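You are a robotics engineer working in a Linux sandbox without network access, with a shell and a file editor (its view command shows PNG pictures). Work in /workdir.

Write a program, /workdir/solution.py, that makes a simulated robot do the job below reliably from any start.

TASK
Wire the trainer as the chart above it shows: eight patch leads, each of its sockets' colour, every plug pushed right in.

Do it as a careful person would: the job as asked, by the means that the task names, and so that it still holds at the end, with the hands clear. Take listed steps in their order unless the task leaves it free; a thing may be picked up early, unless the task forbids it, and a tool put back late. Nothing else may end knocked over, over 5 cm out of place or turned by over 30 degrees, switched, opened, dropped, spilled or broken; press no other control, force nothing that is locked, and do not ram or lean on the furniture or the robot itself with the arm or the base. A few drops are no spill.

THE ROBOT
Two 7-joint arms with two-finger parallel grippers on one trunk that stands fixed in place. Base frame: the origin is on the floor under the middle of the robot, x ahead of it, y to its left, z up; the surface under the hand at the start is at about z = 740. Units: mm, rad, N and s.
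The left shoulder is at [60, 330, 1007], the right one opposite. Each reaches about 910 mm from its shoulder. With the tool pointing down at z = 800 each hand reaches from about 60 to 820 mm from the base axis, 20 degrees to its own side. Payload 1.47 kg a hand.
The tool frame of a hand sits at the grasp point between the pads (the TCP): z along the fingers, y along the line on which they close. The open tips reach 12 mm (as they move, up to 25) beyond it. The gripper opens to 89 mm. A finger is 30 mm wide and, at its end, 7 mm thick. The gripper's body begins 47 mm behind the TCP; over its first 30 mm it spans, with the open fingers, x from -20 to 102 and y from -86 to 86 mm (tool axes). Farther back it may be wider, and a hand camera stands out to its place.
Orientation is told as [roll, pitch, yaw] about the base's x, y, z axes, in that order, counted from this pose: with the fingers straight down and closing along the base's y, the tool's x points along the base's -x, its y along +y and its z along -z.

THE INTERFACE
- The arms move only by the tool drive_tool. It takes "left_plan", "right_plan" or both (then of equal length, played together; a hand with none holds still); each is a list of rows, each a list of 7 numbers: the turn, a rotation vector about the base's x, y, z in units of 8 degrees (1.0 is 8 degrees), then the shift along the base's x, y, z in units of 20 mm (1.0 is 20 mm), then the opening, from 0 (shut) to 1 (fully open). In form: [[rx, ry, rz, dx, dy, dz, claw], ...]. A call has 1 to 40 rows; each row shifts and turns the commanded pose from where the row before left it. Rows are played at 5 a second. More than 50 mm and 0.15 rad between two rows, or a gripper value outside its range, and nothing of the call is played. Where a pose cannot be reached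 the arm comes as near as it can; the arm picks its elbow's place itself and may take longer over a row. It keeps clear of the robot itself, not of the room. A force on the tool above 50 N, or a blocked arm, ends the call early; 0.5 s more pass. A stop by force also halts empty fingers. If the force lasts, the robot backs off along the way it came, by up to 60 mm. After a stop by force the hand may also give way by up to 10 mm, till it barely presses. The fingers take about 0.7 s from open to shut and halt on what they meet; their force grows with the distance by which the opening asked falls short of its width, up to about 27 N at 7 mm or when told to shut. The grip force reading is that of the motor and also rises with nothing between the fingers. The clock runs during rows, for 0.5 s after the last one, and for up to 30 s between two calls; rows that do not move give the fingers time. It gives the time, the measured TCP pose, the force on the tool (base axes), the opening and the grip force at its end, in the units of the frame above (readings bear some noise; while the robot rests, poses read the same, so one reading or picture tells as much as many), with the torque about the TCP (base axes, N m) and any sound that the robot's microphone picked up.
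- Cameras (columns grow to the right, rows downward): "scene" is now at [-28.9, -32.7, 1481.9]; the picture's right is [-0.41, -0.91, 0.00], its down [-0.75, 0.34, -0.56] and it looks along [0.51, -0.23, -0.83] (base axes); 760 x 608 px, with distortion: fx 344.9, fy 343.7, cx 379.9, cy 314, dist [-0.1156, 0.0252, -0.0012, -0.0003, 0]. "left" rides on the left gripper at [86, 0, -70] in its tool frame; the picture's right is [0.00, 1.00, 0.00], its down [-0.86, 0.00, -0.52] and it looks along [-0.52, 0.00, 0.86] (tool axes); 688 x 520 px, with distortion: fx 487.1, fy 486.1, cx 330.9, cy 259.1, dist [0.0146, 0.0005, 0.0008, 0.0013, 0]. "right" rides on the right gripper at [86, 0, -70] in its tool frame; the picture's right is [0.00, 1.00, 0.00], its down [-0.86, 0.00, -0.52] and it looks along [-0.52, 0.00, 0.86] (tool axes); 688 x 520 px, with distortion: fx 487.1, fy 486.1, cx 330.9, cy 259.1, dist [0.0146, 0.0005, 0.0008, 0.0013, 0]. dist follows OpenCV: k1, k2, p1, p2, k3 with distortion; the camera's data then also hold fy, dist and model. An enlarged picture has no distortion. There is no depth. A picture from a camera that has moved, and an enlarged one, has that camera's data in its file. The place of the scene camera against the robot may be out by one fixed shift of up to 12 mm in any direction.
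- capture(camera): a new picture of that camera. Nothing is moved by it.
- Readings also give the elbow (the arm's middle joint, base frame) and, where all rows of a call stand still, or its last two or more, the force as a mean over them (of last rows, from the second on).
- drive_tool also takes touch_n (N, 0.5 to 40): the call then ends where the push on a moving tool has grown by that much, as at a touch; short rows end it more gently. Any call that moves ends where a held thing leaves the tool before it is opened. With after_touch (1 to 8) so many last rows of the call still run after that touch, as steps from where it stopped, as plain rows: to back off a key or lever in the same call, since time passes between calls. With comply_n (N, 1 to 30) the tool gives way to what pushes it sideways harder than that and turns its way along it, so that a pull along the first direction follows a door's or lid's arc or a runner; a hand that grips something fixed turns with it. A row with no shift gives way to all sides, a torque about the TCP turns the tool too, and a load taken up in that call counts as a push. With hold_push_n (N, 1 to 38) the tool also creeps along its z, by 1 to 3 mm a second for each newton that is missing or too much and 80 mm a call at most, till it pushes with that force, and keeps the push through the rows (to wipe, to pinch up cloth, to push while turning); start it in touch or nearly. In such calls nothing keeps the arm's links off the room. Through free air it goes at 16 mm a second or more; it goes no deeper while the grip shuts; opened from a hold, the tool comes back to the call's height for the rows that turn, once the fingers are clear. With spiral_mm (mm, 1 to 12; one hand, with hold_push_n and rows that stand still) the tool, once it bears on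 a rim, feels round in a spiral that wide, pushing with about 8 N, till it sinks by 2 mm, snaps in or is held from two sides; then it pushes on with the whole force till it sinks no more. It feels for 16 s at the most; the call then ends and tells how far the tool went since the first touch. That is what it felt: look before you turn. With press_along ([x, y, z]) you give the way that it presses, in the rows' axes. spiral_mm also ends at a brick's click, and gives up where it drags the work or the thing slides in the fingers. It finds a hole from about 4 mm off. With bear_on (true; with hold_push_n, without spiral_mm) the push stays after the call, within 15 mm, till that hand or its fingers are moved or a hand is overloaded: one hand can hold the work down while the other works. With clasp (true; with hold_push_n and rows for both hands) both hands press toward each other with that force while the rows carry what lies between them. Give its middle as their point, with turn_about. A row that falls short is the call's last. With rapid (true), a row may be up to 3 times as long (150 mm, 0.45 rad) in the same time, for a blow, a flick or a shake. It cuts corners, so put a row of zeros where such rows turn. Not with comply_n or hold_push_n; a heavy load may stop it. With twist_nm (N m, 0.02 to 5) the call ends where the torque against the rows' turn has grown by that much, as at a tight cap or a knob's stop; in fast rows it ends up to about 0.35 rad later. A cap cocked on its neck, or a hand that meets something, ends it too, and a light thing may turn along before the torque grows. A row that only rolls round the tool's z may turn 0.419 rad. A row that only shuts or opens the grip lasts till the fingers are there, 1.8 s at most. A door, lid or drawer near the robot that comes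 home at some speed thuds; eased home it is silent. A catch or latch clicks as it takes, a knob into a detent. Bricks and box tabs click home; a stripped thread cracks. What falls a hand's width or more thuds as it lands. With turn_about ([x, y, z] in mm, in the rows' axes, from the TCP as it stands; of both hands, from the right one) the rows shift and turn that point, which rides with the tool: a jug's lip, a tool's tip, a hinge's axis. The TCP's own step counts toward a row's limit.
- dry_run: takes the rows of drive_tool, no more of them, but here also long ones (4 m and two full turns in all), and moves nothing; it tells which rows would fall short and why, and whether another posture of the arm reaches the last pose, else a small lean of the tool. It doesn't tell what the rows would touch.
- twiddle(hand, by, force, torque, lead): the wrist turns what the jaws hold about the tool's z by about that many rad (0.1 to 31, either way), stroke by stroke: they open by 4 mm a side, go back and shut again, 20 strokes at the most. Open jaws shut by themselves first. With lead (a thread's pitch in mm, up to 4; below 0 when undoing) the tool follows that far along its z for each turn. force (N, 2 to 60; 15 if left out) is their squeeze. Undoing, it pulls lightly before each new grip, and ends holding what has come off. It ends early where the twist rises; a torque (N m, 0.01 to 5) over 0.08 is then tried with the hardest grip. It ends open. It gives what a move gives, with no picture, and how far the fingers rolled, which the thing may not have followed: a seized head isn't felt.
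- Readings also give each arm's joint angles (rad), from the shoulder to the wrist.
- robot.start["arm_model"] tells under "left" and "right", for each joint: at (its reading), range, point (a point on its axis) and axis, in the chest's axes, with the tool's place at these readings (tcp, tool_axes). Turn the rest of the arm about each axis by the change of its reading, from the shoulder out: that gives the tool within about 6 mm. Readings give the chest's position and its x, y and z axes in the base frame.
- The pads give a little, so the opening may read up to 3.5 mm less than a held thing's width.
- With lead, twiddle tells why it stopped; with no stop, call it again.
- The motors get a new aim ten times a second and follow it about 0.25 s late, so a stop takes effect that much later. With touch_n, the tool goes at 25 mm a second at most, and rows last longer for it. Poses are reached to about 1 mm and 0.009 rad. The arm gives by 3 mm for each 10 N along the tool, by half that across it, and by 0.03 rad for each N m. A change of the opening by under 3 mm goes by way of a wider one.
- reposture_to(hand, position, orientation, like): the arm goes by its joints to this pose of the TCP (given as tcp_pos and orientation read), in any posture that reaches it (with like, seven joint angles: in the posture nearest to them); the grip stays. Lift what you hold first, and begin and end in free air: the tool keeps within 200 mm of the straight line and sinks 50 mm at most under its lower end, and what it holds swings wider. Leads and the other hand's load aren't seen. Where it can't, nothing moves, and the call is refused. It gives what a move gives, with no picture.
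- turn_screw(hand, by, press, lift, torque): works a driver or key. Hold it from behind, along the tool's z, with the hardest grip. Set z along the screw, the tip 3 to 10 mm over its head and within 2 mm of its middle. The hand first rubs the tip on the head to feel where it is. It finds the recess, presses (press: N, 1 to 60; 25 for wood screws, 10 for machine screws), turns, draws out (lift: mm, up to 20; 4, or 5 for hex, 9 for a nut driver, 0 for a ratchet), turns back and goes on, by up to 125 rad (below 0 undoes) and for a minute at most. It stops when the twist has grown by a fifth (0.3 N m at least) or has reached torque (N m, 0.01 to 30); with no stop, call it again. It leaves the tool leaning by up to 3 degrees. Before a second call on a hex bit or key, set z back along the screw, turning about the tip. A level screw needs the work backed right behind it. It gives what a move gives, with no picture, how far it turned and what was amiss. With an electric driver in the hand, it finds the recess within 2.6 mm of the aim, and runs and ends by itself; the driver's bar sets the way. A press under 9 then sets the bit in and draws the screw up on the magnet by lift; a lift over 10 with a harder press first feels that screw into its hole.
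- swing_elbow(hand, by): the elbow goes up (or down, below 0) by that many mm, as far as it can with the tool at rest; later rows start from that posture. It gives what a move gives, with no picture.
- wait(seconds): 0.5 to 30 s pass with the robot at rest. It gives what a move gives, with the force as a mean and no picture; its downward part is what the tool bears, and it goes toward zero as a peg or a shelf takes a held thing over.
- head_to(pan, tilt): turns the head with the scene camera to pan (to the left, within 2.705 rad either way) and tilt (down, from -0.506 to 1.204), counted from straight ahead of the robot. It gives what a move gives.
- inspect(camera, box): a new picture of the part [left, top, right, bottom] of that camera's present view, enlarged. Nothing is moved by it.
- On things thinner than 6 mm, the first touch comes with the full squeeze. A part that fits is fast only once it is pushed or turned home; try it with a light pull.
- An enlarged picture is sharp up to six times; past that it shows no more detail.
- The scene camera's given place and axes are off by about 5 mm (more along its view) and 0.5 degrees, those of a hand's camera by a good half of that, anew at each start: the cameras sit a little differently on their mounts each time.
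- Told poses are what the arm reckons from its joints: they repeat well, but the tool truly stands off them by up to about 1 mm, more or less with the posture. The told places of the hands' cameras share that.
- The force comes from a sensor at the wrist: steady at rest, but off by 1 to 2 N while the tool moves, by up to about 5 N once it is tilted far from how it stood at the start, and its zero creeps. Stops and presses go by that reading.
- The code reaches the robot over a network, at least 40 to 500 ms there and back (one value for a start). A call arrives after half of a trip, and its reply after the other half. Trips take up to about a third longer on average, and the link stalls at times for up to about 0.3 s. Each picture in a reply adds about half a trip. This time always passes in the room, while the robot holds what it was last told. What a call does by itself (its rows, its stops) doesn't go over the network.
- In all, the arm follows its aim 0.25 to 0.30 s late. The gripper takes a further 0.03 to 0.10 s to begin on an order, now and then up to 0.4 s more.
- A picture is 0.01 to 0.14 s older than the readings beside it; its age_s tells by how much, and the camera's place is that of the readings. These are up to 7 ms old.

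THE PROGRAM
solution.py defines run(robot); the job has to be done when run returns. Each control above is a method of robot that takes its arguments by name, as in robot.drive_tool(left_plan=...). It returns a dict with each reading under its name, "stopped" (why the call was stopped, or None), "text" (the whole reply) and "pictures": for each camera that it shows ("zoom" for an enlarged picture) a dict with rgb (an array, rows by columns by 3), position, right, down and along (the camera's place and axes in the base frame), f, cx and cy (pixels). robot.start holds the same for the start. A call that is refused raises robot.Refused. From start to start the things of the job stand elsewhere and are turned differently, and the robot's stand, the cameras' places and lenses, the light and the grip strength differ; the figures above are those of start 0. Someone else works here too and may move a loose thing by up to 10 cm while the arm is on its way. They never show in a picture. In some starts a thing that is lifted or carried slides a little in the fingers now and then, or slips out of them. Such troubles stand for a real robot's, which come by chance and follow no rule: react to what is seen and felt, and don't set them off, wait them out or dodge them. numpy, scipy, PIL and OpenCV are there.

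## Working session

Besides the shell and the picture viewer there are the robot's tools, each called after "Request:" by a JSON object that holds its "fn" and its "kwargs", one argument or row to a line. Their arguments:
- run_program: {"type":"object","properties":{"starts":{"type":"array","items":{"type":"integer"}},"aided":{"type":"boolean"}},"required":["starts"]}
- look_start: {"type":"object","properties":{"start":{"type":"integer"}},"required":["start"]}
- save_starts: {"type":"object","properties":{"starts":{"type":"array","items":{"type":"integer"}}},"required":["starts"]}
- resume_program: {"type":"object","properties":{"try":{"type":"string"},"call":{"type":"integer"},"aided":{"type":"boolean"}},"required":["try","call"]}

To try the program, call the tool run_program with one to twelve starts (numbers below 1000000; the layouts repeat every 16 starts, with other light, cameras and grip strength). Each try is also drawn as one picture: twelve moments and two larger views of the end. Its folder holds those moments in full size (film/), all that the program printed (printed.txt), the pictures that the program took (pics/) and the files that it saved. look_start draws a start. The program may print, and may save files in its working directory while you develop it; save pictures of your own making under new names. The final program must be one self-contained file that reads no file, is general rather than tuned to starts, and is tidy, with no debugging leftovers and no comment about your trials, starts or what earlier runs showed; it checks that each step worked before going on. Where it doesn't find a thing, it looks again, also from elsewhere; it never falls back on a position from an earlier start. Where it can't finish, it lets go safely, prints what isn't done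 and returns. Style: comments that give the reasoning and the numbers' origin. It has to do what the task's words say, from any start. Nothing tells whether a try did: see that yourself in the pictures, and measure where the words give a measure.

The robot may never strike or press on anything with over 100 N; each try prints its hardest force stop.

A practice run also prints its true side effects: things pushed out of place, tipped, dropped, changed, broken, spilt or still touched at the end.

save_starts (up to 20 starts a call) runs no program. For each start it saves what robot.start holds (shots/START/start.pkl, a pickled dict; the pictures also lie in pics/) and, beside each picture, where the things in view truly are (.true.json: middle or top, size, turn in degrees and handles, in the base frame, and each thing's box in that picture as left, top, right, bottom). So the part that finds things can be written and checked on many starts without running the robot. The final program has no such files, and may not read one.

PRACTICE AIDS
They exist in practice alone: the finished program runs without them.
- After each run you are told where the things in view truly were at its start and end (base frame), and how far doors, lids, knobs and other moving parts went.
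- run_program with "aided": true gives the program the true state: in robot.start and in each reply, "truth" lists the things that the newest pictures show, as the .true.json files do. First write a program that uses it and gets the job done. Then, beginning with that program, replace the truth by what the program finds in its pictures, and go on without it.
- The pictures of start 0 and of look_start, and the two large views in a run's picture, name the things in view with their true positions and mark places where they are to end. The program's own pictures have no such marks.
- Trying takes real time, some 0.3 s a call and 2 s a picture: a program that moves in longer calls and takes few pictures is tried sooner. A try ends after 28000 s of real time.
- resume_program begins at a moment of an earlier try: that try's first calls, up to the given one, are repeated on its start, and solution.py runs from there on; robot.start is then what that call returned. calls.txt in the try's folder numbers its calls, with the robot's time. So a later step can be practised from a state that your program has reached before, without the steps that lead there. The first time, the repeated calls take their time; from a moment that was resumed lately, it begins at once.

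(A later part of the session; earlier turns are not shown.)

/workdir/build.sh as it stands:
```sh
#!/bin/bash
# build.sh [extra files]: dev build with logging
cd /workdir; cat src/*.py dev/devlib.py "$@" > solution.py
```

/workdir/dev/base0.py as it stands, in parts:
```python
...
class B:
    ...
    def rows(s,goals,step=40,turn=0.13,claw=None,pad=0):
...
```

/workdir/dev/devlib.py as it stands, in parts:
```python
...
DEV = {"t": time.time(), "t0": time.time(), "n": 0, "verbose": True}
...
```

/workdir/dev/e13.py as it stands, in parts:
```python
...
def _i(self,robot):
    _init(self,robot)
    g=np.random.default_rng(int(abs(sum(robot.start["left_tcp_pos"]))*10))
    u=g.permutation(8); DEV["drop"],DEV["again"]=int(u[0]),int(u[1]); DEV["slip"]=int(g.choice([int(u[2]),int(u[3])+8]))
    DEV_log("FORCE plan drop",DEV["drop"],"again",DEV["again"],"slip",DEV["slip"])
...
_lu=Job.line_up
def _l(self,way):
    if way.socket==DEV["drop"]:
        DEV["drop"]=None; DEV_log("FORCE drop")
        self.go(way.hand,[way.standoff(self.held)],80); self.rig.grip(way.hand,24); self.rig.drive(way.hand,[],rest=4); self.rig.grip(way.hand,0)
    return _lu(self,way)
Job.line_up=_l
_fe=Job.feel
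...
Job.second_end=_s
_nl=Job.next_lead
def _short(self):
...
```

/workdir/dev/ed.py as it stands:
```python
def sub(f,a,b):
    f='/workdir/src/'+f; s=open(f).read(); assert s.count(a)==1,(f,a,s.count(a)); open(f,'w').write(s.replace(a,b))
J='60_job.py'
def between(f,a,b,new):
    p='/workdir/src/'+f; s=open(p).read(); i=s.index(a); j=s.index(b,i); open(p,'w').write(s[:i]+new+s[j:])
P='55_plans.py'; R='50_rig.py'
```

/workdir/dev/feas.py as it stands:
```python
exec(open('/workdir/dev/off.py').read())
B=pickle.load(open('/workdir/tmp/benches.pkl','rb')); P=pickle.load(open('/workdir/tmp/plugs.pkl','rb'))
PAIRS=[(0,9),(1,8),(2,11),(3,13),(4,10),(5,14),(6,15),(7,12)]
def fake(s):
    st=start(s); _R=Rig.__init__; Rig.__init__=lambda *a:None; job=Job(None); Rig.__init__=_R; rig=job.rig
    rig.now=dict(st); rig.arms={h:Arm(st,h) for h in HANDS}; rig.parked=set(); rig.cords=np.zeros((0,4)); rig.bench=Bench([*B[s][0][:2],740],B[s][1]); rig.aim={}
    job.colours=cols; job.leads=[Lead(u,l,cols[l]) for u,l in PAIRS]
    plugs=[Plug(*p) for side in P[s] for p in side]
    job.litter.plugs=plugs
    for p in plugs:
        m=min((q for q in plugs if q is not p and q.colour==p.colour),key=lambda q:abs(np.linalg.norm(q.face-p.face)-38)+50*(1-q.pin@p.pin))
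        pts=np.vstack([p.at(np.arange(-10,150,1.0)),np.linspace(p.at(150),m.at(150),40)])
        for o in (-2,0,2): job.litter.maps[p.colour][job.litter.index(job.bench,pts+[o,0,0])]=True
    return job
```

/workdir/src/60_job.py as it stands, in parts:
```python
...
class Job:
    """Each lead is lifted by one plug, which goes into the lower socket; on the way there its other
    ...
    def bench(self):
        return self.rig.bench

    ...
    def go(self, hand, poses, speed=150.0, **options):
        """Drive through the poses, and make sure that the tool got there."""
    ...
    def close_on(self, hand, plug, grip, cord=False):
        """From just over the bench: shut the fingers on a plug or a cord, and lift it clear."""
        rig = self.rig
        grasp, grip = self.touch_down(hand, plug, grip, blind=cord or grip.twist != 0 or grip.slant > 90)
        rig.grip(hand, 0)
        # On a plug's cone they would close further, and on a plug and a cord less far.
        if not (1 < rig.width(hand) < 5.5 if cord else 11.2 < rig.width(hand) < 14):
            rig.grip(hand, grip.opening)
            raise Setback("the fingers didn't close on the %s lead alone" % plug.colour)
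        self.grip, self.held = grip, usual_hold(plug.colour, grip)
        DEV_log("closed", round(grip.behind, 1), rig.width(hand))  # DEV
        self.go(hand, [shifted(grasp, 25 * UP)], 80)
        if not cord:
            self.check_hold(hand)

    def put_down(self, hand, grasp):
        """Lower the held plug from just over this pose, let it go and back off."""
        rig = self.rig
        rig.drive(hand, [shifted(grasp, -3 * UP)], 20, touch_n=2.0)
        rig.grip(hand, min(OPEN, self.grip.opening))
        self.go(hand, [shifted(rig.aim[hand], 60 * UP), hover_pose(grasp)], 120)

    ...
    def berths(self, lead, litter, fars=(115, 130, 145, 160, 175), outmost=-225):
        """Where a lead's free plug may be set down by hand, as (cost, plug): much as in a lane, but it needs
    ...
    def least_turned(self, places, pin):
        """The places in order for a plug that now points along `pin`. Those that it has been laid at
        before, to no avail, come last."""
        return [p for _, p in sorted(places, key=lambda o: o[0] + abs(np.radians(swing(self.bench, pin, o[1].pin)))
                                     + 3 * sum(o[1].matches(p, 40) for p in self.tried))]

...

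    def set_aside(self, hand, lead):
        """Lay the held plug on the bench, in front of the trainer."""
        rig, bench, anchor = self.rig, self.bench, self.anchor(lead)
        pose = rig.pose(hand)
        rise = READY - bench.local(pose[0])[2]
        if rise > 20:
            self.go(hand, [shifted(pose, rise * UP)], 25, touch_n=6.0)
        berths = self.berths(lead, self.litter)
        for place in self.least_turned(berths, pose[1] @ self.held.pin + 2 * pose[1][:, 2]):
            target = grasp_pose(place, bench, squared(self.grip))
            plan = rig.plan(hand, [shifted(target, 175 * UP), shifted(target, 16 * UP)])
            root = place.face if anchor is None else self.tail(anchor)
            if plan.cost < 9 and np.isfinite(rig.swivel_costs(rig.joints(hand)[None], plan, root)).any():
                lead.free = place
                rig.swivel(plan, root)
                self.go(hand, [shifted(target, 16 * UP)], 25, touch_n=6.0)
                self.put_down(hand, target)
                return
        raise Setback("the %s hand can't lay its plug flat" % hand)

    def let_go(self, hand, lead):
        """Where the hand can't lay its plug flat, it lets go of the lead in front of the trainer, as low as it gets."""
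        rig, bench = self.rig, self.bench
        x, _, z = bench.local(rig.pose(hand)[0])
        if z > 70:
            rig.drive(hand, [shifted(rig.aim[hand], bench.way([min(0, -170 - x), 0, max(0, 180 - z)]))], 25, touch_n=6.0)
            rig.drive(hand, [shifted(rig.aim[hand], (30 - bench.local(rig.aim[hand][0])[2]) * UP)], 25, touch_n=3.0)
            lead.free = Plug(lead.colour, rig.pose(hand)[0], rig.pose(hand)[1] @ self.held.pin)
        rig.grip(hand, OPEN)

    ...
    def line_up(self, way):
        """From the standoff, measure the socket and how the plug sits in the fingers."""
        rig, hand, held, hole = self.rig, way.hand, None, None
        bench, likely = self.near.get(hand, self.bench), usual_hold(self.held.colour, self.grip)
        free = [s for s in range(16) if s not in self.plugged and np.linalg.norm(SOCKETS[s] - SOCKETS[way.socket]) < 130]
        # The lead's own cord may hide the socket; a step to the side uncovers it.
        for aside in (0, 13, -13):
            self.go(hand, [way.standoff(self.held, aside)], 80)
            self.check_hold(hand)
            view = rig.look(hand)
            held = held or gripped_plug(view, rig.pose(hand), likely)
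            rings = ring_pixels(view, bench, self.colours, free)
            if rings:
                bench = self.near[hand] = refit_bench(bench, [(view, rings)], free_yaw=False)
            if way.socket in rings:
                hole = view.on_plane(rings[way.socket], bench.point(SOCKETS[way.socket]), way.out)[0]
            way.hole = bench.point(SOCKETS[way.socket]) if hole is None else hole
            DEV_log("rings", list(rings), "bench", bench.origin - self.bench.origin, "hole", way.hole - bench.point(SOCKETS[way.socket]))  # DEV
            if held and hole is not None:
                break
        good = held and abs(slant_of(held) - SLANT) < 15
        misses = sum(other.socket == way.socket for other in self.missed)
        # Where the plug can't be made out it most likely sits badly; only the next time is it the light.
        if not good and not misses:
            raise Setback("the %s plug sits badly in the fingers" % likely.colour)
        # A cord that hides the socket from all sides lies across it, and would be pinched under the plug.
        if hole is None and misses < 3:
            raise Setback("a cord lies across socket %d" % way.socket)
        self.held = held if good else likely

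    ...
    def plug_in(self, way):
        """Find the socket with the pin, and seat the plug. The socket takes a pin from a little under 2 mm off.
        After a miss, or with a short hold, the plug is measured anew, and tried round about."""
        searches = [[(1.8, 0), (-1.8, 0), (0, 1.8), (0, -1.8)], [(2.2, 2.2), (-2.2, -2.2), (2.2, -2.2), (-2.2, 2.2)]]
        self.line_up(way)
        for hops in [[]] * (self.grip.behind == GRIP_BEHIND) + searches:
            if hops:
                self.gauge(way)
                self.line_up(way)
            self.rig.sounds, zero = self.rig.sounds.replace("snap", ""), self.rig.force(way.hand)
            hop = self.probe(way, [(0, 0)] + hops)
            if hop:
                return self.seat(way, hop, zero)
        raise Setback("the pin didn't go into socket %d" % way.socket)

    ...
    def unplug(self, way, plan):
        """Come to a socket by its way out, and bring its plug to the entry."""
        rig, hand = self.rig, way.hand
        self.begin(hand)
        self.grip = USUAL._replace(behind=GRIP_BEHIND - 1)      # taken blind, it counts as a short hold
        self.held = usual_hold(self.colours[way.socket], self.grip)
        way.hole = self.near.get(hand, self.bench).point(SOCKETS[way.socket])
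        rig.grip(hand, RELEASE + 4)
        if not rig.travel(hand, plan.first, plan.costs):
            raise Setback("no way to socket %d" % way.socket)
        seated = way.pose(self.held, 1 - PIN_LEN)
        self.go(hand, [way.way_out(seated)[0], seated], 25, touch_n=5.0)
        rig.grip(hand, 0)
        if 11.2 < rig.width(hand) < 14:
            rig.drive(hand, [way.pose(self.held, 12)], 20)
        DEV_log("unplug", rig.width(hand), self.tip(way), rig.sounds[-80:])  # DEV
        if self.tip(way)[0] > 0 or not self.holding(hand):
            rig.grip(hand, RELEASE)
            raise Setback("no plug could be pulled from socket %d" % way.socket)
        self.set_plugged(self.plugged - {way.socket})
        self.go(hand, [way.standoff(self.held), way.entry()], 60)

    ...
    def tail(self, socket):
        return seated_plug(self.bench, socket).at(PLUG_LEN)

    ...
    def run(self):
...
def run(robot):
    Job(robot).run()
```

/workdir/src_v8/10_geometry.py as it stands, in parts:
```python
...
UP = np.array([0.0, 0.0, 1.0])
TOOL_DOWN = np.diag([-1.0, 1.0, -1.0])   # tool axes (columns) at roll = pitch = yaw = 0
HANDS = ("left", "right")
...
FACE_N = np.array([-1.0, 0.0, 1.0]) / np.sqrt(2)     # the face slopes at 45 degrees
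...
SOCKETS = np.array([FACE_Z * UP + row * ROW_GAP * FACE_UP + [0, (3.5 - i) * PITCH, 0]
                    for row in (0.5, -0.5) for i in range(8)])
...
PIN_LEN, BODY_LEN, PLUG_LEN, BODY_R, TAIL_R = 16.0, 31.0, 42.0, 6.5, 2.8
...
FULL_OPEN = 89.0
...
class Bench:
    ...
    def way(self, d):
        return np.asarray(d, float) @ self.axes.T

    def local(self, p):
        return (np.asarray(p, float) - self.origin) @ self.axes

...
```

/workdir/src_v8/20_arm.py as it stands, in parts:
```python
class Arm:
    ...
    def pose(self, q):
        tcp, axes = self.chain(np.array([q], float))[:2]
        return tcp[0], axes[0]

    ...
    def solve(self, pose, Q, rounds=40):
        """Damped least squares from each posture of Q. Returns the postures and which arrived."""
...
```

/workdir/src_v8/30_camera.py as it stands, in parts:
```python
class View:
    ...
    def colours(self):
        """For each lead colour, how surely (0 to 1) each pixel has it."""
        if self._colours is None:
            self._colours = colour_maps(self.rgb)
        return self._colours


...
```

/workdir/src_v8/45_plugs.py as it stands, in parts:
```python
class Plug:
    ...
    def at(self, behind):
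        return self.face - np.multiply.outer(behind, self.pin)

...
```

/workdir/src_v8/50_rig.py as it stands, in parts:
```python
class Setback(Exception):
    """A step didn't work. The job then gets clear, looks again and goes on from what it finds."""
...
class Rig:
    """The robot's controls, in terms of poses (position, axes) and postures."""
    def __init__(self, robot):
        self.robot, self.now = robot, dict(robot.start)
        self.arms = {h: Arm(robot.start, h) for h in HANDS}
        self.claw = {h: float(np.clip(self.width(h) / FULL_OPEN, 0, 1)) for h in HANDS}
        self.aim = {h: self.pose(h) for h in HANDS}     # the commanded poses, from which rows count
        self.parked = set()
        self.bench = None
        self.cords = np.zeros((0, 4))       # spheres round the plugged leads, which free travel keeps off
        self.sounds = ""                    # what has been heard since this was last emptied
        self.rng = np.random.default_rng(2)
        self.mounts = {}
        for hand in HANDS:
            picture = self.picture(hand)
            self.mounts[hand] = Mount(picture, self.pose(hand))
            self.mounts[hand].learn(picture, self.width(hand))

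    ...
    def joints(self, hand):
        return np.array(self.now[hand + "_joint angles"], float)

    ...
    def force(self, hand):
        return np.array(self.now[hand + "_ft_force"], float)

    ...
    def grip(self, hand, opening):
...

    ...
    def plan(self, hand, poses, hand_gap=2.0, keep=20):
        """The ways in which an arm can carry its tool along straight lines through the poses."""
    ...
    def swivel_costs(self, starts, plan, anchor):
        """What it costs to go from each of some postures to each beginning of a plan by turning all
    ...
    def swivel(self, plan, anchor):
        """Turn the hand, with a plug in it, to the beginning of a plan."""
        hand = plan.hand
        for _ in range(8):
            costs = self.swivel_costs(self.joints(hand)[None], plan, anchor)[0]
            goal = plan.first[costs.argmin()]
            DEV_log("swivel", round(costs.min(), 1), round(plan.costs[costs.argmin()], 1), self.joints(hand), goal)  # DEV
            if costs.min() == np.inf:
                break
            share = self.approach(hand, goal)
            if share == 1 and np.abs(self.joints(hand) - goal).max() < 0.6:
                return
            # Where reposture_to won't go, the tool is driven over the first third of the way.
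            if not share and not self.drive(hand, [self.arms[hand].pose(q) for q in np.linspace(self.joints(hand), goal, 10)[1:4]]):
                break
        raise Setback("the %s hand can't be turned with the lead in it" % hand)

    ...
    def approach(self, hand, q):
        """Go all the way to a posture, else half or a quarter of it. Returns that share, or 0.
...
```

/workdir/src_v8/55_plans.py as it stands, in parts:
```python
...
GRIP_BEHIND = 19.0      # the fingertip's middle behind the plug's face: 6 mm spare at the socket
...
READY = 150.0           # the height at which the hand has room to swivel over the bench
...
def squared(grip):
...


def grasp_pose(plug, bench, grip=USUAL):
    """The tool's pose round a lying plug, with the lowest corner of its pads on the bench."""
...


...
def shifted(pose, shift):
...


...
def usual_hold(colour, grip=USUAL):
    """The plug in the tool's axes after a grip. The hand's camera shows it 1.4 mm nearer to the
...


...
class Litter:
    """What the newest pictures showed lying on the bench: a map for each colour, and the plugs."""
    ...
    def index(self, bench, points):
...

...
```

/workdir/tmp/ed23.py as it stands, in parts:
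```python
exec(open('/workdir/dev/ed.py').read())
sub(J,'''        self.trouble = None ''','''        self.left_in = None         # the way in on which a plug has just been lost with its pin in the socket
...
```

View /workdir/tmp/a.png

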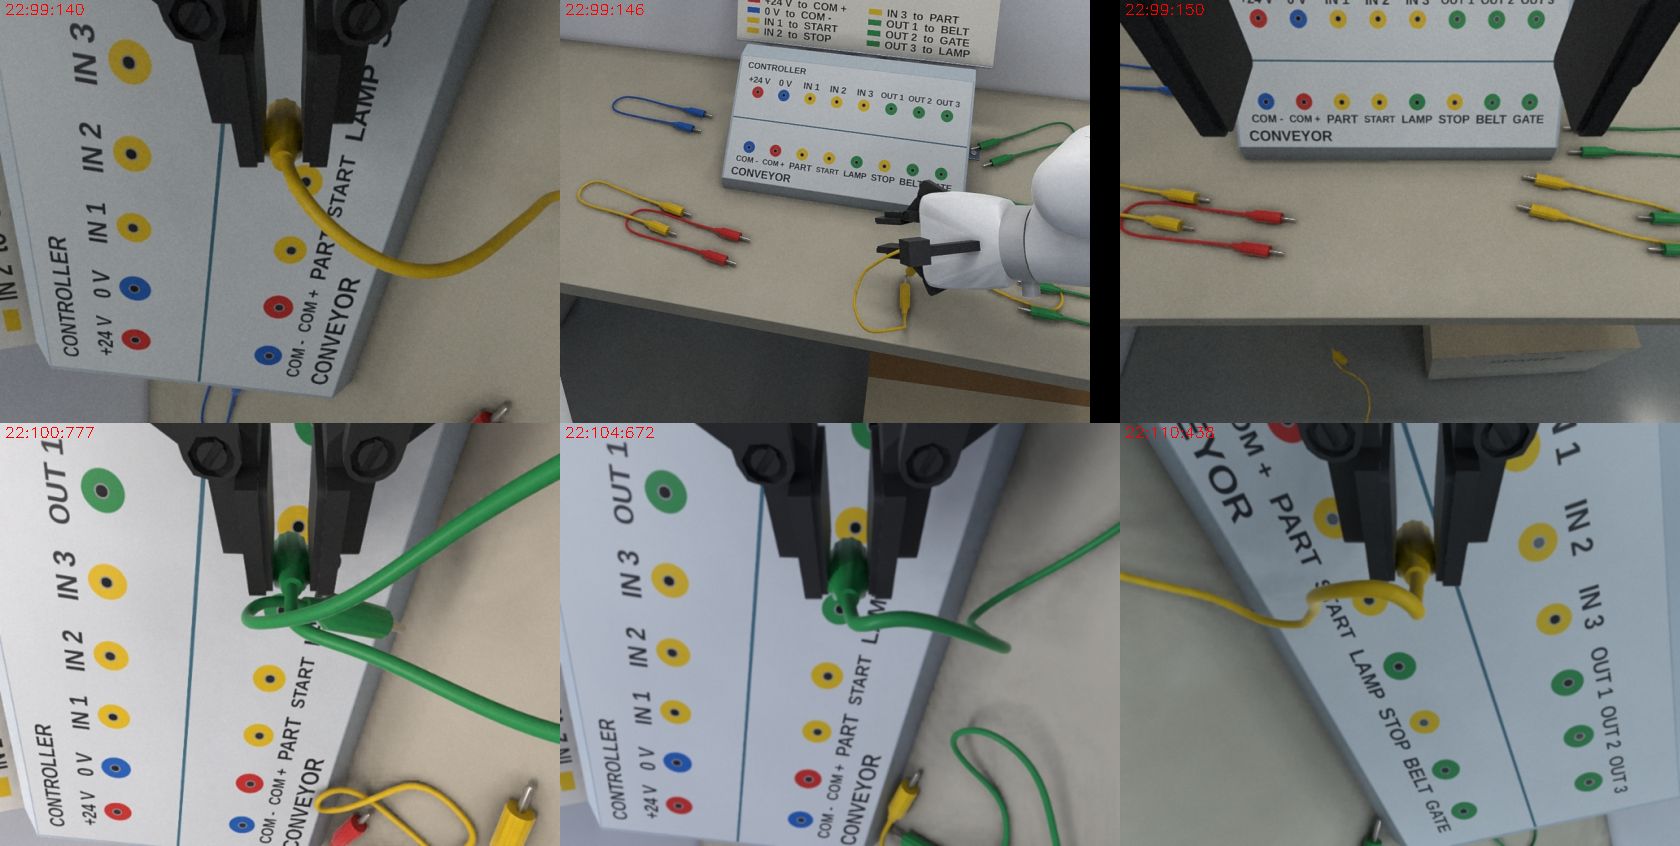

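```bash
cd /workdir; cat > tmp/ed24.py <<'EOF'
exec(open('/workdir/dev/ed.py').read())
sub(J,'''        for hops in [[]] * (self.grip.behind == GRIP_BEHIND) + searches:
''','''        for hops in [[], *searches] if self.grip.behind == GRIP_BEHIND else searches:
''')
sub(J,'''        # A cord that hides the socket from all sides lies across it, and would be pinched under the plug.
        if hole is None and misses < 3:''','''        # A cord that hides an upper socket from all sides has curled across it, and would be pinched under the plug.
        if hole is None and way.socket < 8 and misses < 3:''')
EOF
python tmp/ed24.py; ./build.sh; cat dev/off.py | head -30; cat > tmp/t42.py <<'EOF'
exec(open('/workdir/dev/feas.py').read())
import re
DEV["file"]="/dev/null"
cases=[]
for f in sorted(glob.glob('/workdir/runs/022_*/log.txt')):
    s=int(f.split('start')[1].split('/')[0]); L=open(f).read().splitlines(); last=None
    for l in L:
        m=re.search(r'=== lead (\d+) (\d+)',l)
        if m: up=int(m.group(1))
        m=re.search(r'(drive_tool|reposture_to) (left|right) .* q \[([^\]]*)\]',l)
        if m: last=(m.group(2),np.array(m.group(3).split(),float))
        if "can't lay" in l: cases.append((s,l.split()[0],up,*last))
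pickle.dump(cases,open('/workdir/tmp/cant.pkl','wb'))
for s,n,up,hand,q in cases[::3]:
    job=fake(s%16); rig=job.rig; job.litter=Litter(); lead=[l for l in job.leads if l.upper==up][0]; bench=job.bench
    rig.now[hand+"_joint angles"]=q; pose=rig.arms[hand].pose(q); job.held=usual_hold(None)
    out=[]
    for h in (130,175):
        ok=0;pl=0
        places=job.least_turned(job.berths(lead,job.litter),pose[1]@job.held.pin+2*pose[1][:,2])
        for place in places:
            t=grasp_pose(place,bench); plan=rig.plan(hand,[shifted(t,h*UP),shifted(t,16*UP)])
            pl+=plan.cost<9
            ok+=plan.cost<9 and np.isfinite(rig.swivel_costs(q[None],plan,place.face)).any()
        out.append((len(places),int(pl),int(ok)))
    print(s,n,hand,lead.lower,q.round(1),bench.local(pose[0]).round(),out,flush=True)
EOF
python tmp/t42.py
```

```text
import glob,sys,os
for _f in sorted(glob.glob('/workdir/src/*.py')): exec(compile(open(_f).read(),_f,'exec'))
exec(open('/workdir/dev/devlib.py').read())
def load(run,n,st="*"):
    while not glob.glob(f'/workdir/runs/{run:03d}_start{st}/c{n:04d}.pkl'): n-=1
    s=pickle.load(open(glob.glob(f'/workdir/runs/{run:03d}_start{st}/c{n:04d}.pkl')[0],'rb')); (cam,p),=s['pictures'].items(); p['rgb']=cv2.imdecode(p['rgb'],1)[...,::-1].copy(); v=View(p); pose=None
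    if cam in HANDS:
        pose=(np.array(s[cam+'_tcp_pos']),Rotation.from_euler('xyz',s[cam+'_orientation']).as_matrix()@TOOL_DOWN)
        if cam in s['mounts']: m=Mount(p,pose); m.eye,m.axes=s['mounts'][cam]; v=m.view(p,pose,s[cam+'_grip_width'])
    return v,pose,(Bench(*s['bench']) if s['bench'] else None),s
def start(s): return pickle.load(open(f'/workdir/shots/{s}/start.pkl','rb'))
DEV['file']='/dev/stdout'

cols=[{'r':'red','b':'blue','y':'yellow','g':'green'}[k] for k in 'rbyyygggbryygygg']
def draw(v,plugs,mask=None,k=1):
    im=v.rgb[...,::-1].copy()
    if mask is not None: im[mask>0]=im[mask>0]//2
    im=cv2.resize(im,None,fx=k,fy=k,interpolation=cv2.INTER_CUBIC)
    P=lambda p:((v.project(p)+0.5)*k-0.5)
    for p in plugs:
        cv2.polylines(im,[(cv2.convexHull(P(p.rims()).astype(np.float32))*16).astype(np.int32)],True,(255,0,255),1,cv2.LINE_AA,4)
        a,b=P(p.at(np.array([0,-16.]))).astype(int); cv2.line(im,tuple(a),tuple(b),(255,255,0),1); cv2.putText(im,'%.2f'%p.outline,tuple(b),0,0.4,(0,0,0),1)
    return im
100 [37 left 11 [ 2.2 -0.8 -2.3  2.1 -2.2 -0.8 -0.2] [-68.  82. 152.] [(24, 24, 0), (24, 24, 1)]
100 [583 right 12 [-0.7  1.2  1.2  2.  -2.2 -0.1 -0.1] [-58. -80. 138.] [(24, 24, 1), (24, 24, 0)]
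103 [271 right 11 [ 0.6  0.6 -0.1  2.2 -0.9 -0.9 -0.6] [-59. -41. 135.] [(24, 24, 0), (24, 24, 0)]
103 [414 right 11 [-0.6  1.4  1.4  2.2 -2.2  0.3 -0.1] [-64. -42. 151.] [(24, 24, 1), (24, 24, 1)]
104 [104 right 11 [-0.5  1.2  1.4  1.7  2.4 -0.3  1.7] [-58. -44. 153.] [(24, 24, 0), (24, 24, 0)]
104 [474 right 12 [-0.6  1.3  1.4  1.8  2.3 -0.3  1.8] [-58. -82. 132.] [(24, 24, 0), (24, 24, 0)]
104 [888 right 12 [-0.6  1.2  1.4  1.8  2.4 -0.3  1.7] [-55. -78. 154.] [(24, 24, 0), (24, 24, 0)]
107 [421 right 11 [-0.4  1.3  1.4  1.5  2.5 -0.4  1.5] [-63. -47. 150.] [(24, 23, 0), (24, 23, 0)]
108 [163 right 11 [-0.6  1.6  1.8  1.7  1.9 -0.7  1.9] [-71. -39. 147.] [(24, 24, 1), (24, 24, 0)]
109 [186 right 11 [ 0.3  1.   0.9  1.4  2.4 -0.1  2.1] [-62. -36. 134.] [(24, 2, 0), (24, 0, 0)]
109 [666 right 12 [ 0.4  0.8  0.4  1.8 -1.  -0.5 -0.6] [-56. -81. 139.] [(24, 12, 0), (24, 8, 0)]
110 [199 right 11 [-1.4 -0.7  2.1  1.  -2.7 -1.2  0.1] [-185.  293.  343.] [(24, 24, 0), (24, 24, 0)]
110 [380 left 11 [ 2.2  0.3 -1.   1.6 -0.1  1.  -2.2] [-167. -150.  345.] [(24, 24, 0), (24, 24, 0)]
111 [625 right 12 [-0.4  1.3  1.4  1.5  2.4 -0.4  1.7] [-64. -83. 152.] [(24, 23, 0), (24, 23, 0)]
98 [688 right 12 [ 0.1  1.2  1.2  1.6 -2.4  0.3  0.4] [-71. -82. 152.] [(24, 0, 0), (24, 0, 0)]
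99 [616 right 12 [-0.4  1.6  1.8  1.6  1.7 -0.7  2.1] [-63. -86. 155.] [(24, 23, 0), (24, 23, 0)]
```

```bash
cd /workdir; cat > tmp/ed25.py <<'EOF'
exec(open('/workdir/dev/ed.py').read())
between(J,"    def set_aside(self, hand, lead):","    def let_go(self, hand, lead):",'''    def set_aside(self, hand, lead):
        """Lay the held plug on the bench, in front of the trainer. Where the hand can't swivel there,
        it first goes back the way it came."""
        rig, pose = self.rig, self.rig.pose(hand)
        rise = READY - self.bench.local(pose[0])[2]
        if rise > 20:
            self.go(hand, [shifted(pose, rise * UP)], 25, touch_n=6.0)
        while not self.lay_flat(hand, lead):
            if not rig.trail or not rig.approach(hand, rig.trail.pop()):
                raise Setback("the %s hand can't lay its plug flat" % hand)

    def lay_flat(self, hand, lead):
        """Swivel to over the best berth, above the loops, and put the plug down there. False if there is no way."""
        rig, pose, anchor = self.rig, self.rig.pose(hand), self.anchor(lead)
        for place in self.least_turned(self.berths(lead, self.litter), pose[1] @ self.held.pin + 2 * pose[1][:, 2]):
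            target = grasp_pose(place, self.bench, squared(self.grip))
            plan = rig.plan(hand, [shifted(target, 175 * UP), shifted(target, 16 * UP)])
            # A lead that has no plug in is just drawn along.
            root = (pose[0] + target[0]) / 2 if anchor is None else self.tail(anchor)
            if plan.cost < 9 and np.isfinite(rig.swivel_costs(rig.joints(hand)[None], plan, root)).any():
                lead.free = place
                rig.swivel(plan, root)
                self.go(hand, [shifted(target, 16 * UP)], 25, touch_n=6.0)
                self.put_down(hand, target)
                return True
        return False

''')
sub(R,'''        hand = plan.hand
        for _ in range(8):
''','''        hand, self.trail = plan.hand, []
        for _ in range(8):
            self.trail.append(self.joints(hand))
''')
sub(R,'''        self.sounds = ""  ''','''        self.trail = []                     # the postures through which the held plug was last swivelled
        self.sounds = ""  ''')
sub(J,'''        self.grip, self.held = grip, usual_hold(plug.colour, grip)
''','''        self.grip, self.held, rig.trail = grip, usual_hold(plug.colour, grip), []
''')
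sub(J,'''        self.held = usual_hold(self.colours[way.socket], self.grip)
''','''        self.held, rig.trail = usual_hold(self.colours[way.socket], self.grip), []
''')
EOF
python tmp/ed25.py
cat >> dev/devlib.py <<'EOF'
_DEV_next=Job.next_lead
def _DEV_abort(self):
    return None if DEV.get("bugs",0)>2 or time.time()-DEV["t0"]>DEV.get("cap",4600) else _DEV_next(self)
Job.next_lead=_DEV_abort
_DEV_log=DEV_log
def DEV_log(*a):
    if a[0]=="SETBACK" and str(a[1]).startswith("BUG"): DEV["bugs"]=DEV.get("bugs",0)+1
    _DEV_log(*a)
EOF
python - <<'EOF'
s=open('/workdir/dev/e13.py').read()
s=s.replace('''u=g.permutation(8); DEV["drop"],DEV["again"]=int(u[0]),int(u[1]); DEV["slip"]=int(g.choice([int(u[2]),int(u[3])+8]))''','''u=g.permutation([3,5]); DEV["drop"],DEV["again"]=int(u[0]),int(u[1]); DEV["slip"]=int(g.choice([11,12,13,3,-12]))''')
s=s[:s.index("_nl=Job.next_lead")]
s=s.replace('''    return _lu(self,way)
''','''    if way.socket==-(DEV["slip"] or 99):
        DEV["slip"]=None; DEV["trail"]=True; DEV_log("FORCE trail"); raise Setback("forced")
    return _lu(self,way)
''')
s+='''_lf=Job.lay_flat
def _g(self,hand,lead):
    if DEV.get("trail") and self.rig.trail: return False
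    DEV["trail"]=False
    return _lf(self,hand,lead)
Job.lay_flat=_g
DEV["cap"]=1600
_nl=Job.next_lead
def _short(self):
    return None if {3,5}<=self.plugged else _nl(self)
Job.next_lead=_short
'''
open('/workdir/dev/e14.py','w').write(s)
EOF
cat > tmp/mock.py <<'EOF'
exec(open('/workdir/dev/feas.py').read())
import traceback
DEV["file"]="/workdir/tmp/mock.log"; open(DEV["file"],"w")
class Robot:
    class Refused(Exception): pass
    def __init__(s,job): s.job=job; s.extra=0; s.force=np.zeros(3); s.miss=0; s.inside=False
    def reply(s,hand,pose,q,text="",stopped=None,w=None):
        r={hand+"_tcp_pos":pose[0],hand+"_orientation":Rotation.from_matrix(pose[1]@TOOL_DOWN).as_euler("xyz"),hand+"_joint angles":q,hand+"_ft_force":s.force,"text":text,"stopped":stopped}
        if w is not None: r[hand+"_grip_width"]=w
        return r
    def reposture_to(s,hand,position,orientation,like): return s.reply(hand,s.job.rig.arms[hand].pose(like),np.array(like))
    def drive_tool(s,touch_n=None,**k):
        (name,rows),=k.items(); hand=name[:-5]; rig=s.job.rig; p,a=rig.aim[hand]; q=rig.joints(hand); text=""; stop=None; s.force=np.zeros(3); b=s.job.bench
        for r in rows:
            p=p+20*np.array(r[3:6]); a=Rotation.from_rotvec(np.array(r[:3])*8,degrees=True).as_matrix()@a
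            q=rig.arms[hand].solve((p,a),q[None],8)[0][0]
        tip=b.local(p+a@usual_hold(None).at(-PIN_LEN-s.extra)); d=tip-SOCKETS; depth=-d[0]@FACE_N; lat=np.linalg.norm(d+depth*FACE_N,axis=1).min()
        if rows[-1][6]==0 and 0<depth<40 and lat<12:
            limit=16.5 if lat<2.3 and s.miss<=0 else 0
            if touch_n: s.miss-=1
            if depth>10.5 and limit: text="heard: snap"
            if depth>limit:
                p=p+(depth-limit)*b.way(FACE_N); s.force=3*(depth-limit)*b.way(FACE_N)*(not touch_n); stop="touch" if touch_n else None
        return s.reply(hand,(p,a),q,text,stop,12.1 if rows[-1][6]==0 else rows[-1][6]*FULL_OPEN)
class V:
    def on_plane(s,px,point,n): return [point]
Rig.look=lambda s,h:V(); DEV_shot=lambda j:None; DEV_err=lambda *a:None
gripped_plug=lambda v,p,l:l; ring_pixels=lambda v,b,c,f:{k:0 for k in f}; refit_bench=lambda b,*a,**k:b; plug_at_hand=lambda v,l:l; cord_overhead=lambda v:False
Job.look_closely=lambda s,h,p:p; Job.check_sockets=lambda s:None
Job.survey=lambda s,*a,**k:(None,s.litter.plugs); Job.find_free_plug=lambda s,l:True
Job.find_bench=Job.learn_chart=lambda s:None
if len(sys.argv)>2: exec(open(sys.argv[2]).read())
job=fake(int(sys.argv[1])); rig=job.rig; rig.robot=Robot(job); rig.robot.start=dict(rig.now); rig.claw={h:1.0 for h in HANDS}; rig.aim={h:rig.pose(h) for h in HANDS}; rig.sounds=""; rig.rng=np.random.default_rng(2); rig.trail=[]
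rig.robot.miss=3; DEV.update(drop=None,again=3,slip=int(os.environ.get("SLIP",11)))
job.run()
EOF
./build.sh dev/e14.py; python dev/undef.py; cd tmp; time python mock.py 4 ../dev/e14.py 2>&1 | tail -5 | cut -c1-200; grep -E "===|SETBACK|FORCE|gauged|unplug|again|Error" mock.log | cut -c1-130 | head -40
```

```text
unused []
  File "/workdir/tmp/mock.py", line 33, in <module>
    job=fake(int(sys.argv[1])); rig=job.rig; rig.robot=Robot(job); rig.robot.start=dict(rig.now); rig.claw={h:1.0 for h in HANDS}; rig.aim={h:rig.pose(h) for h in HANDS}; rig.sounds=""; rig.rng=np.ran
  File "<string>", line 5, in fake
  File "<string>", line 5, in _i
AttributeError: 'NoneType' object has no attribute 'start'
real	0m1.572s
user	0m0.878s
sys	0m0.128s
```

```bash
cd /workdir/tmp; python - <<'EOF'
s=open('mock.py').read()
s=s.replace("if len(sys.argv)>2: exec(open(sys.argv[2]).read())\njob=fake(int(sys.argv[1]));","job=fake(int(sys.argv[1]))\nif len(sys.argv)>2: exec(open(sys.argv[2]).read())\n").replace("\n rig=job.rig","\nrig=job.rig")
open('mock.py','w').write(s)
EOF
(time python mock.py 4 ../dev/e14.py) 2>&1 | tail -6 | cut -c1-200; grep -E "===|SETBACK|FORCE|gauged|unplug|again|Error" mock.log | cut -c1-130 | head -40
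```

```text
Not done: no plug in upper socket 1, upper socket 2, upper socket 3, upper socket 5, upper socket 7, upper socket 8, lower socket 1, lower socket 2, lower socket 3, lower socket 8 (counted from the le

real	0m21.235s
user	0m19.801s
sys	0m0.252s
[0 0s 0r] === lead 2 11 None
[19 0s 1r] gauged -0.5 18.5
[26 0s 1r] FORCE slip
[27 0s 1r] SETBACK forced slip
[33 0s 1r] unplug 12.1 [-12.  -0.   0.] heard: snap
[37 0s 1r] gauged 0.5 18.5
[48 0s 1r] === lead 7 12 None
[70 0s 12r] === lead 3 13 None
[94 0s 16r] === lead 3 13 13
[94 0s 16r] FORCE again
[94 0s 16r] lay again right -80 1.4 7.4 [-210.  -265.     6.5] [-0. -1.  0.]
[100 0s 17r] unplug 12.1 [-12.  -0.  -0.] heard: heard: heard: snapheard: snapheard: snapheard: snapheard: snapheard: snap
[110 0s 17r] gauged 0.5 18.5
[121 0s 17r] === lead 3 13 13
[142 0s 17r] === lead 5 14 None
[166 0s 19r] === lead 5 14 14
```

```bash
cd /workdir/tmp; SLIP=-12 python mock.py 5 ../dev/e14.py 2>&1 | tail -1 | cut -c1-100; grep -E "===|SETBACK|FORCE|gauged|unplug|again|Error" mock.log | cut -c1-100 | head -14; python mock.py 2 2>&1 | tail -1 | cut -c1-200; grep -E "SETBACK|Error" mock.log | cut -c1-100 | head; cd ..; ./build.sh dev/e14.py; tail -3 solution.py; cp src/* src_v8/
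```

```text
Not done: no plug in upper socket 6, upper socket 7, lower socket 7, lower socket 8 (counted from th
[0 0s 0r] === lead 2 11 None
[19 0s 9r] gauged -0.5 18.5
[33 0s 9r] === lead 7 12 None
[43 0s 12r] FORCE trail
[44 0s 12r] SETBACK forced
[51 0s 13r] === lead 7 12 None
[74 0s 14r] === lead 3 13 None
[103 0s 21r] === lead 3 13 13
[103 0s 21r] FORCE again
[103 0s 22r] lay again right -80 2.9 8.6 [-210.    49.     6.5] [-0.  1.  0.]
[113 0s 22r] unplug 12.1 [-12.  -0.  -0.] heard: heard: heard: snapheard: snapheard: snapheard: snap
[123 0s 23r] gauged 0.5 18.5
[134 0s 23r] === lead 3 13 13
[161 0s 24r] === lead 5 14 None
Not done: no plug in upper socket 7, lower socket 8 (counted from the left). Last trouble: the free yellow plug couldn't be taken as it lay.
[164 0s 33r] SETBACK a lead had to be moved first
[175 0s 38r] SETBACK a lead had to be moved first
[186 0s 43r] SETBACK a lead had to be moved first
[197 0s 48r] SETBACK a lead had to be moved first
[208 0s 52r] SETBACK a lead had to be moved first
[219 0s 57r] SETBACK a lead had to be moved first
[230 0s 61r] SETBACK a lead had to be moved first
[242 0s 67r] SETBACK a lead had to be moved first
[253 0s 72r] SETBACK a lead had to be moved first
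[265 0s 77r] SETBACK a lead had to be moved first
def _short(self):
    return None if {3,5}<=self.plugged else _nl(self)
Job.next_lead=_short
```

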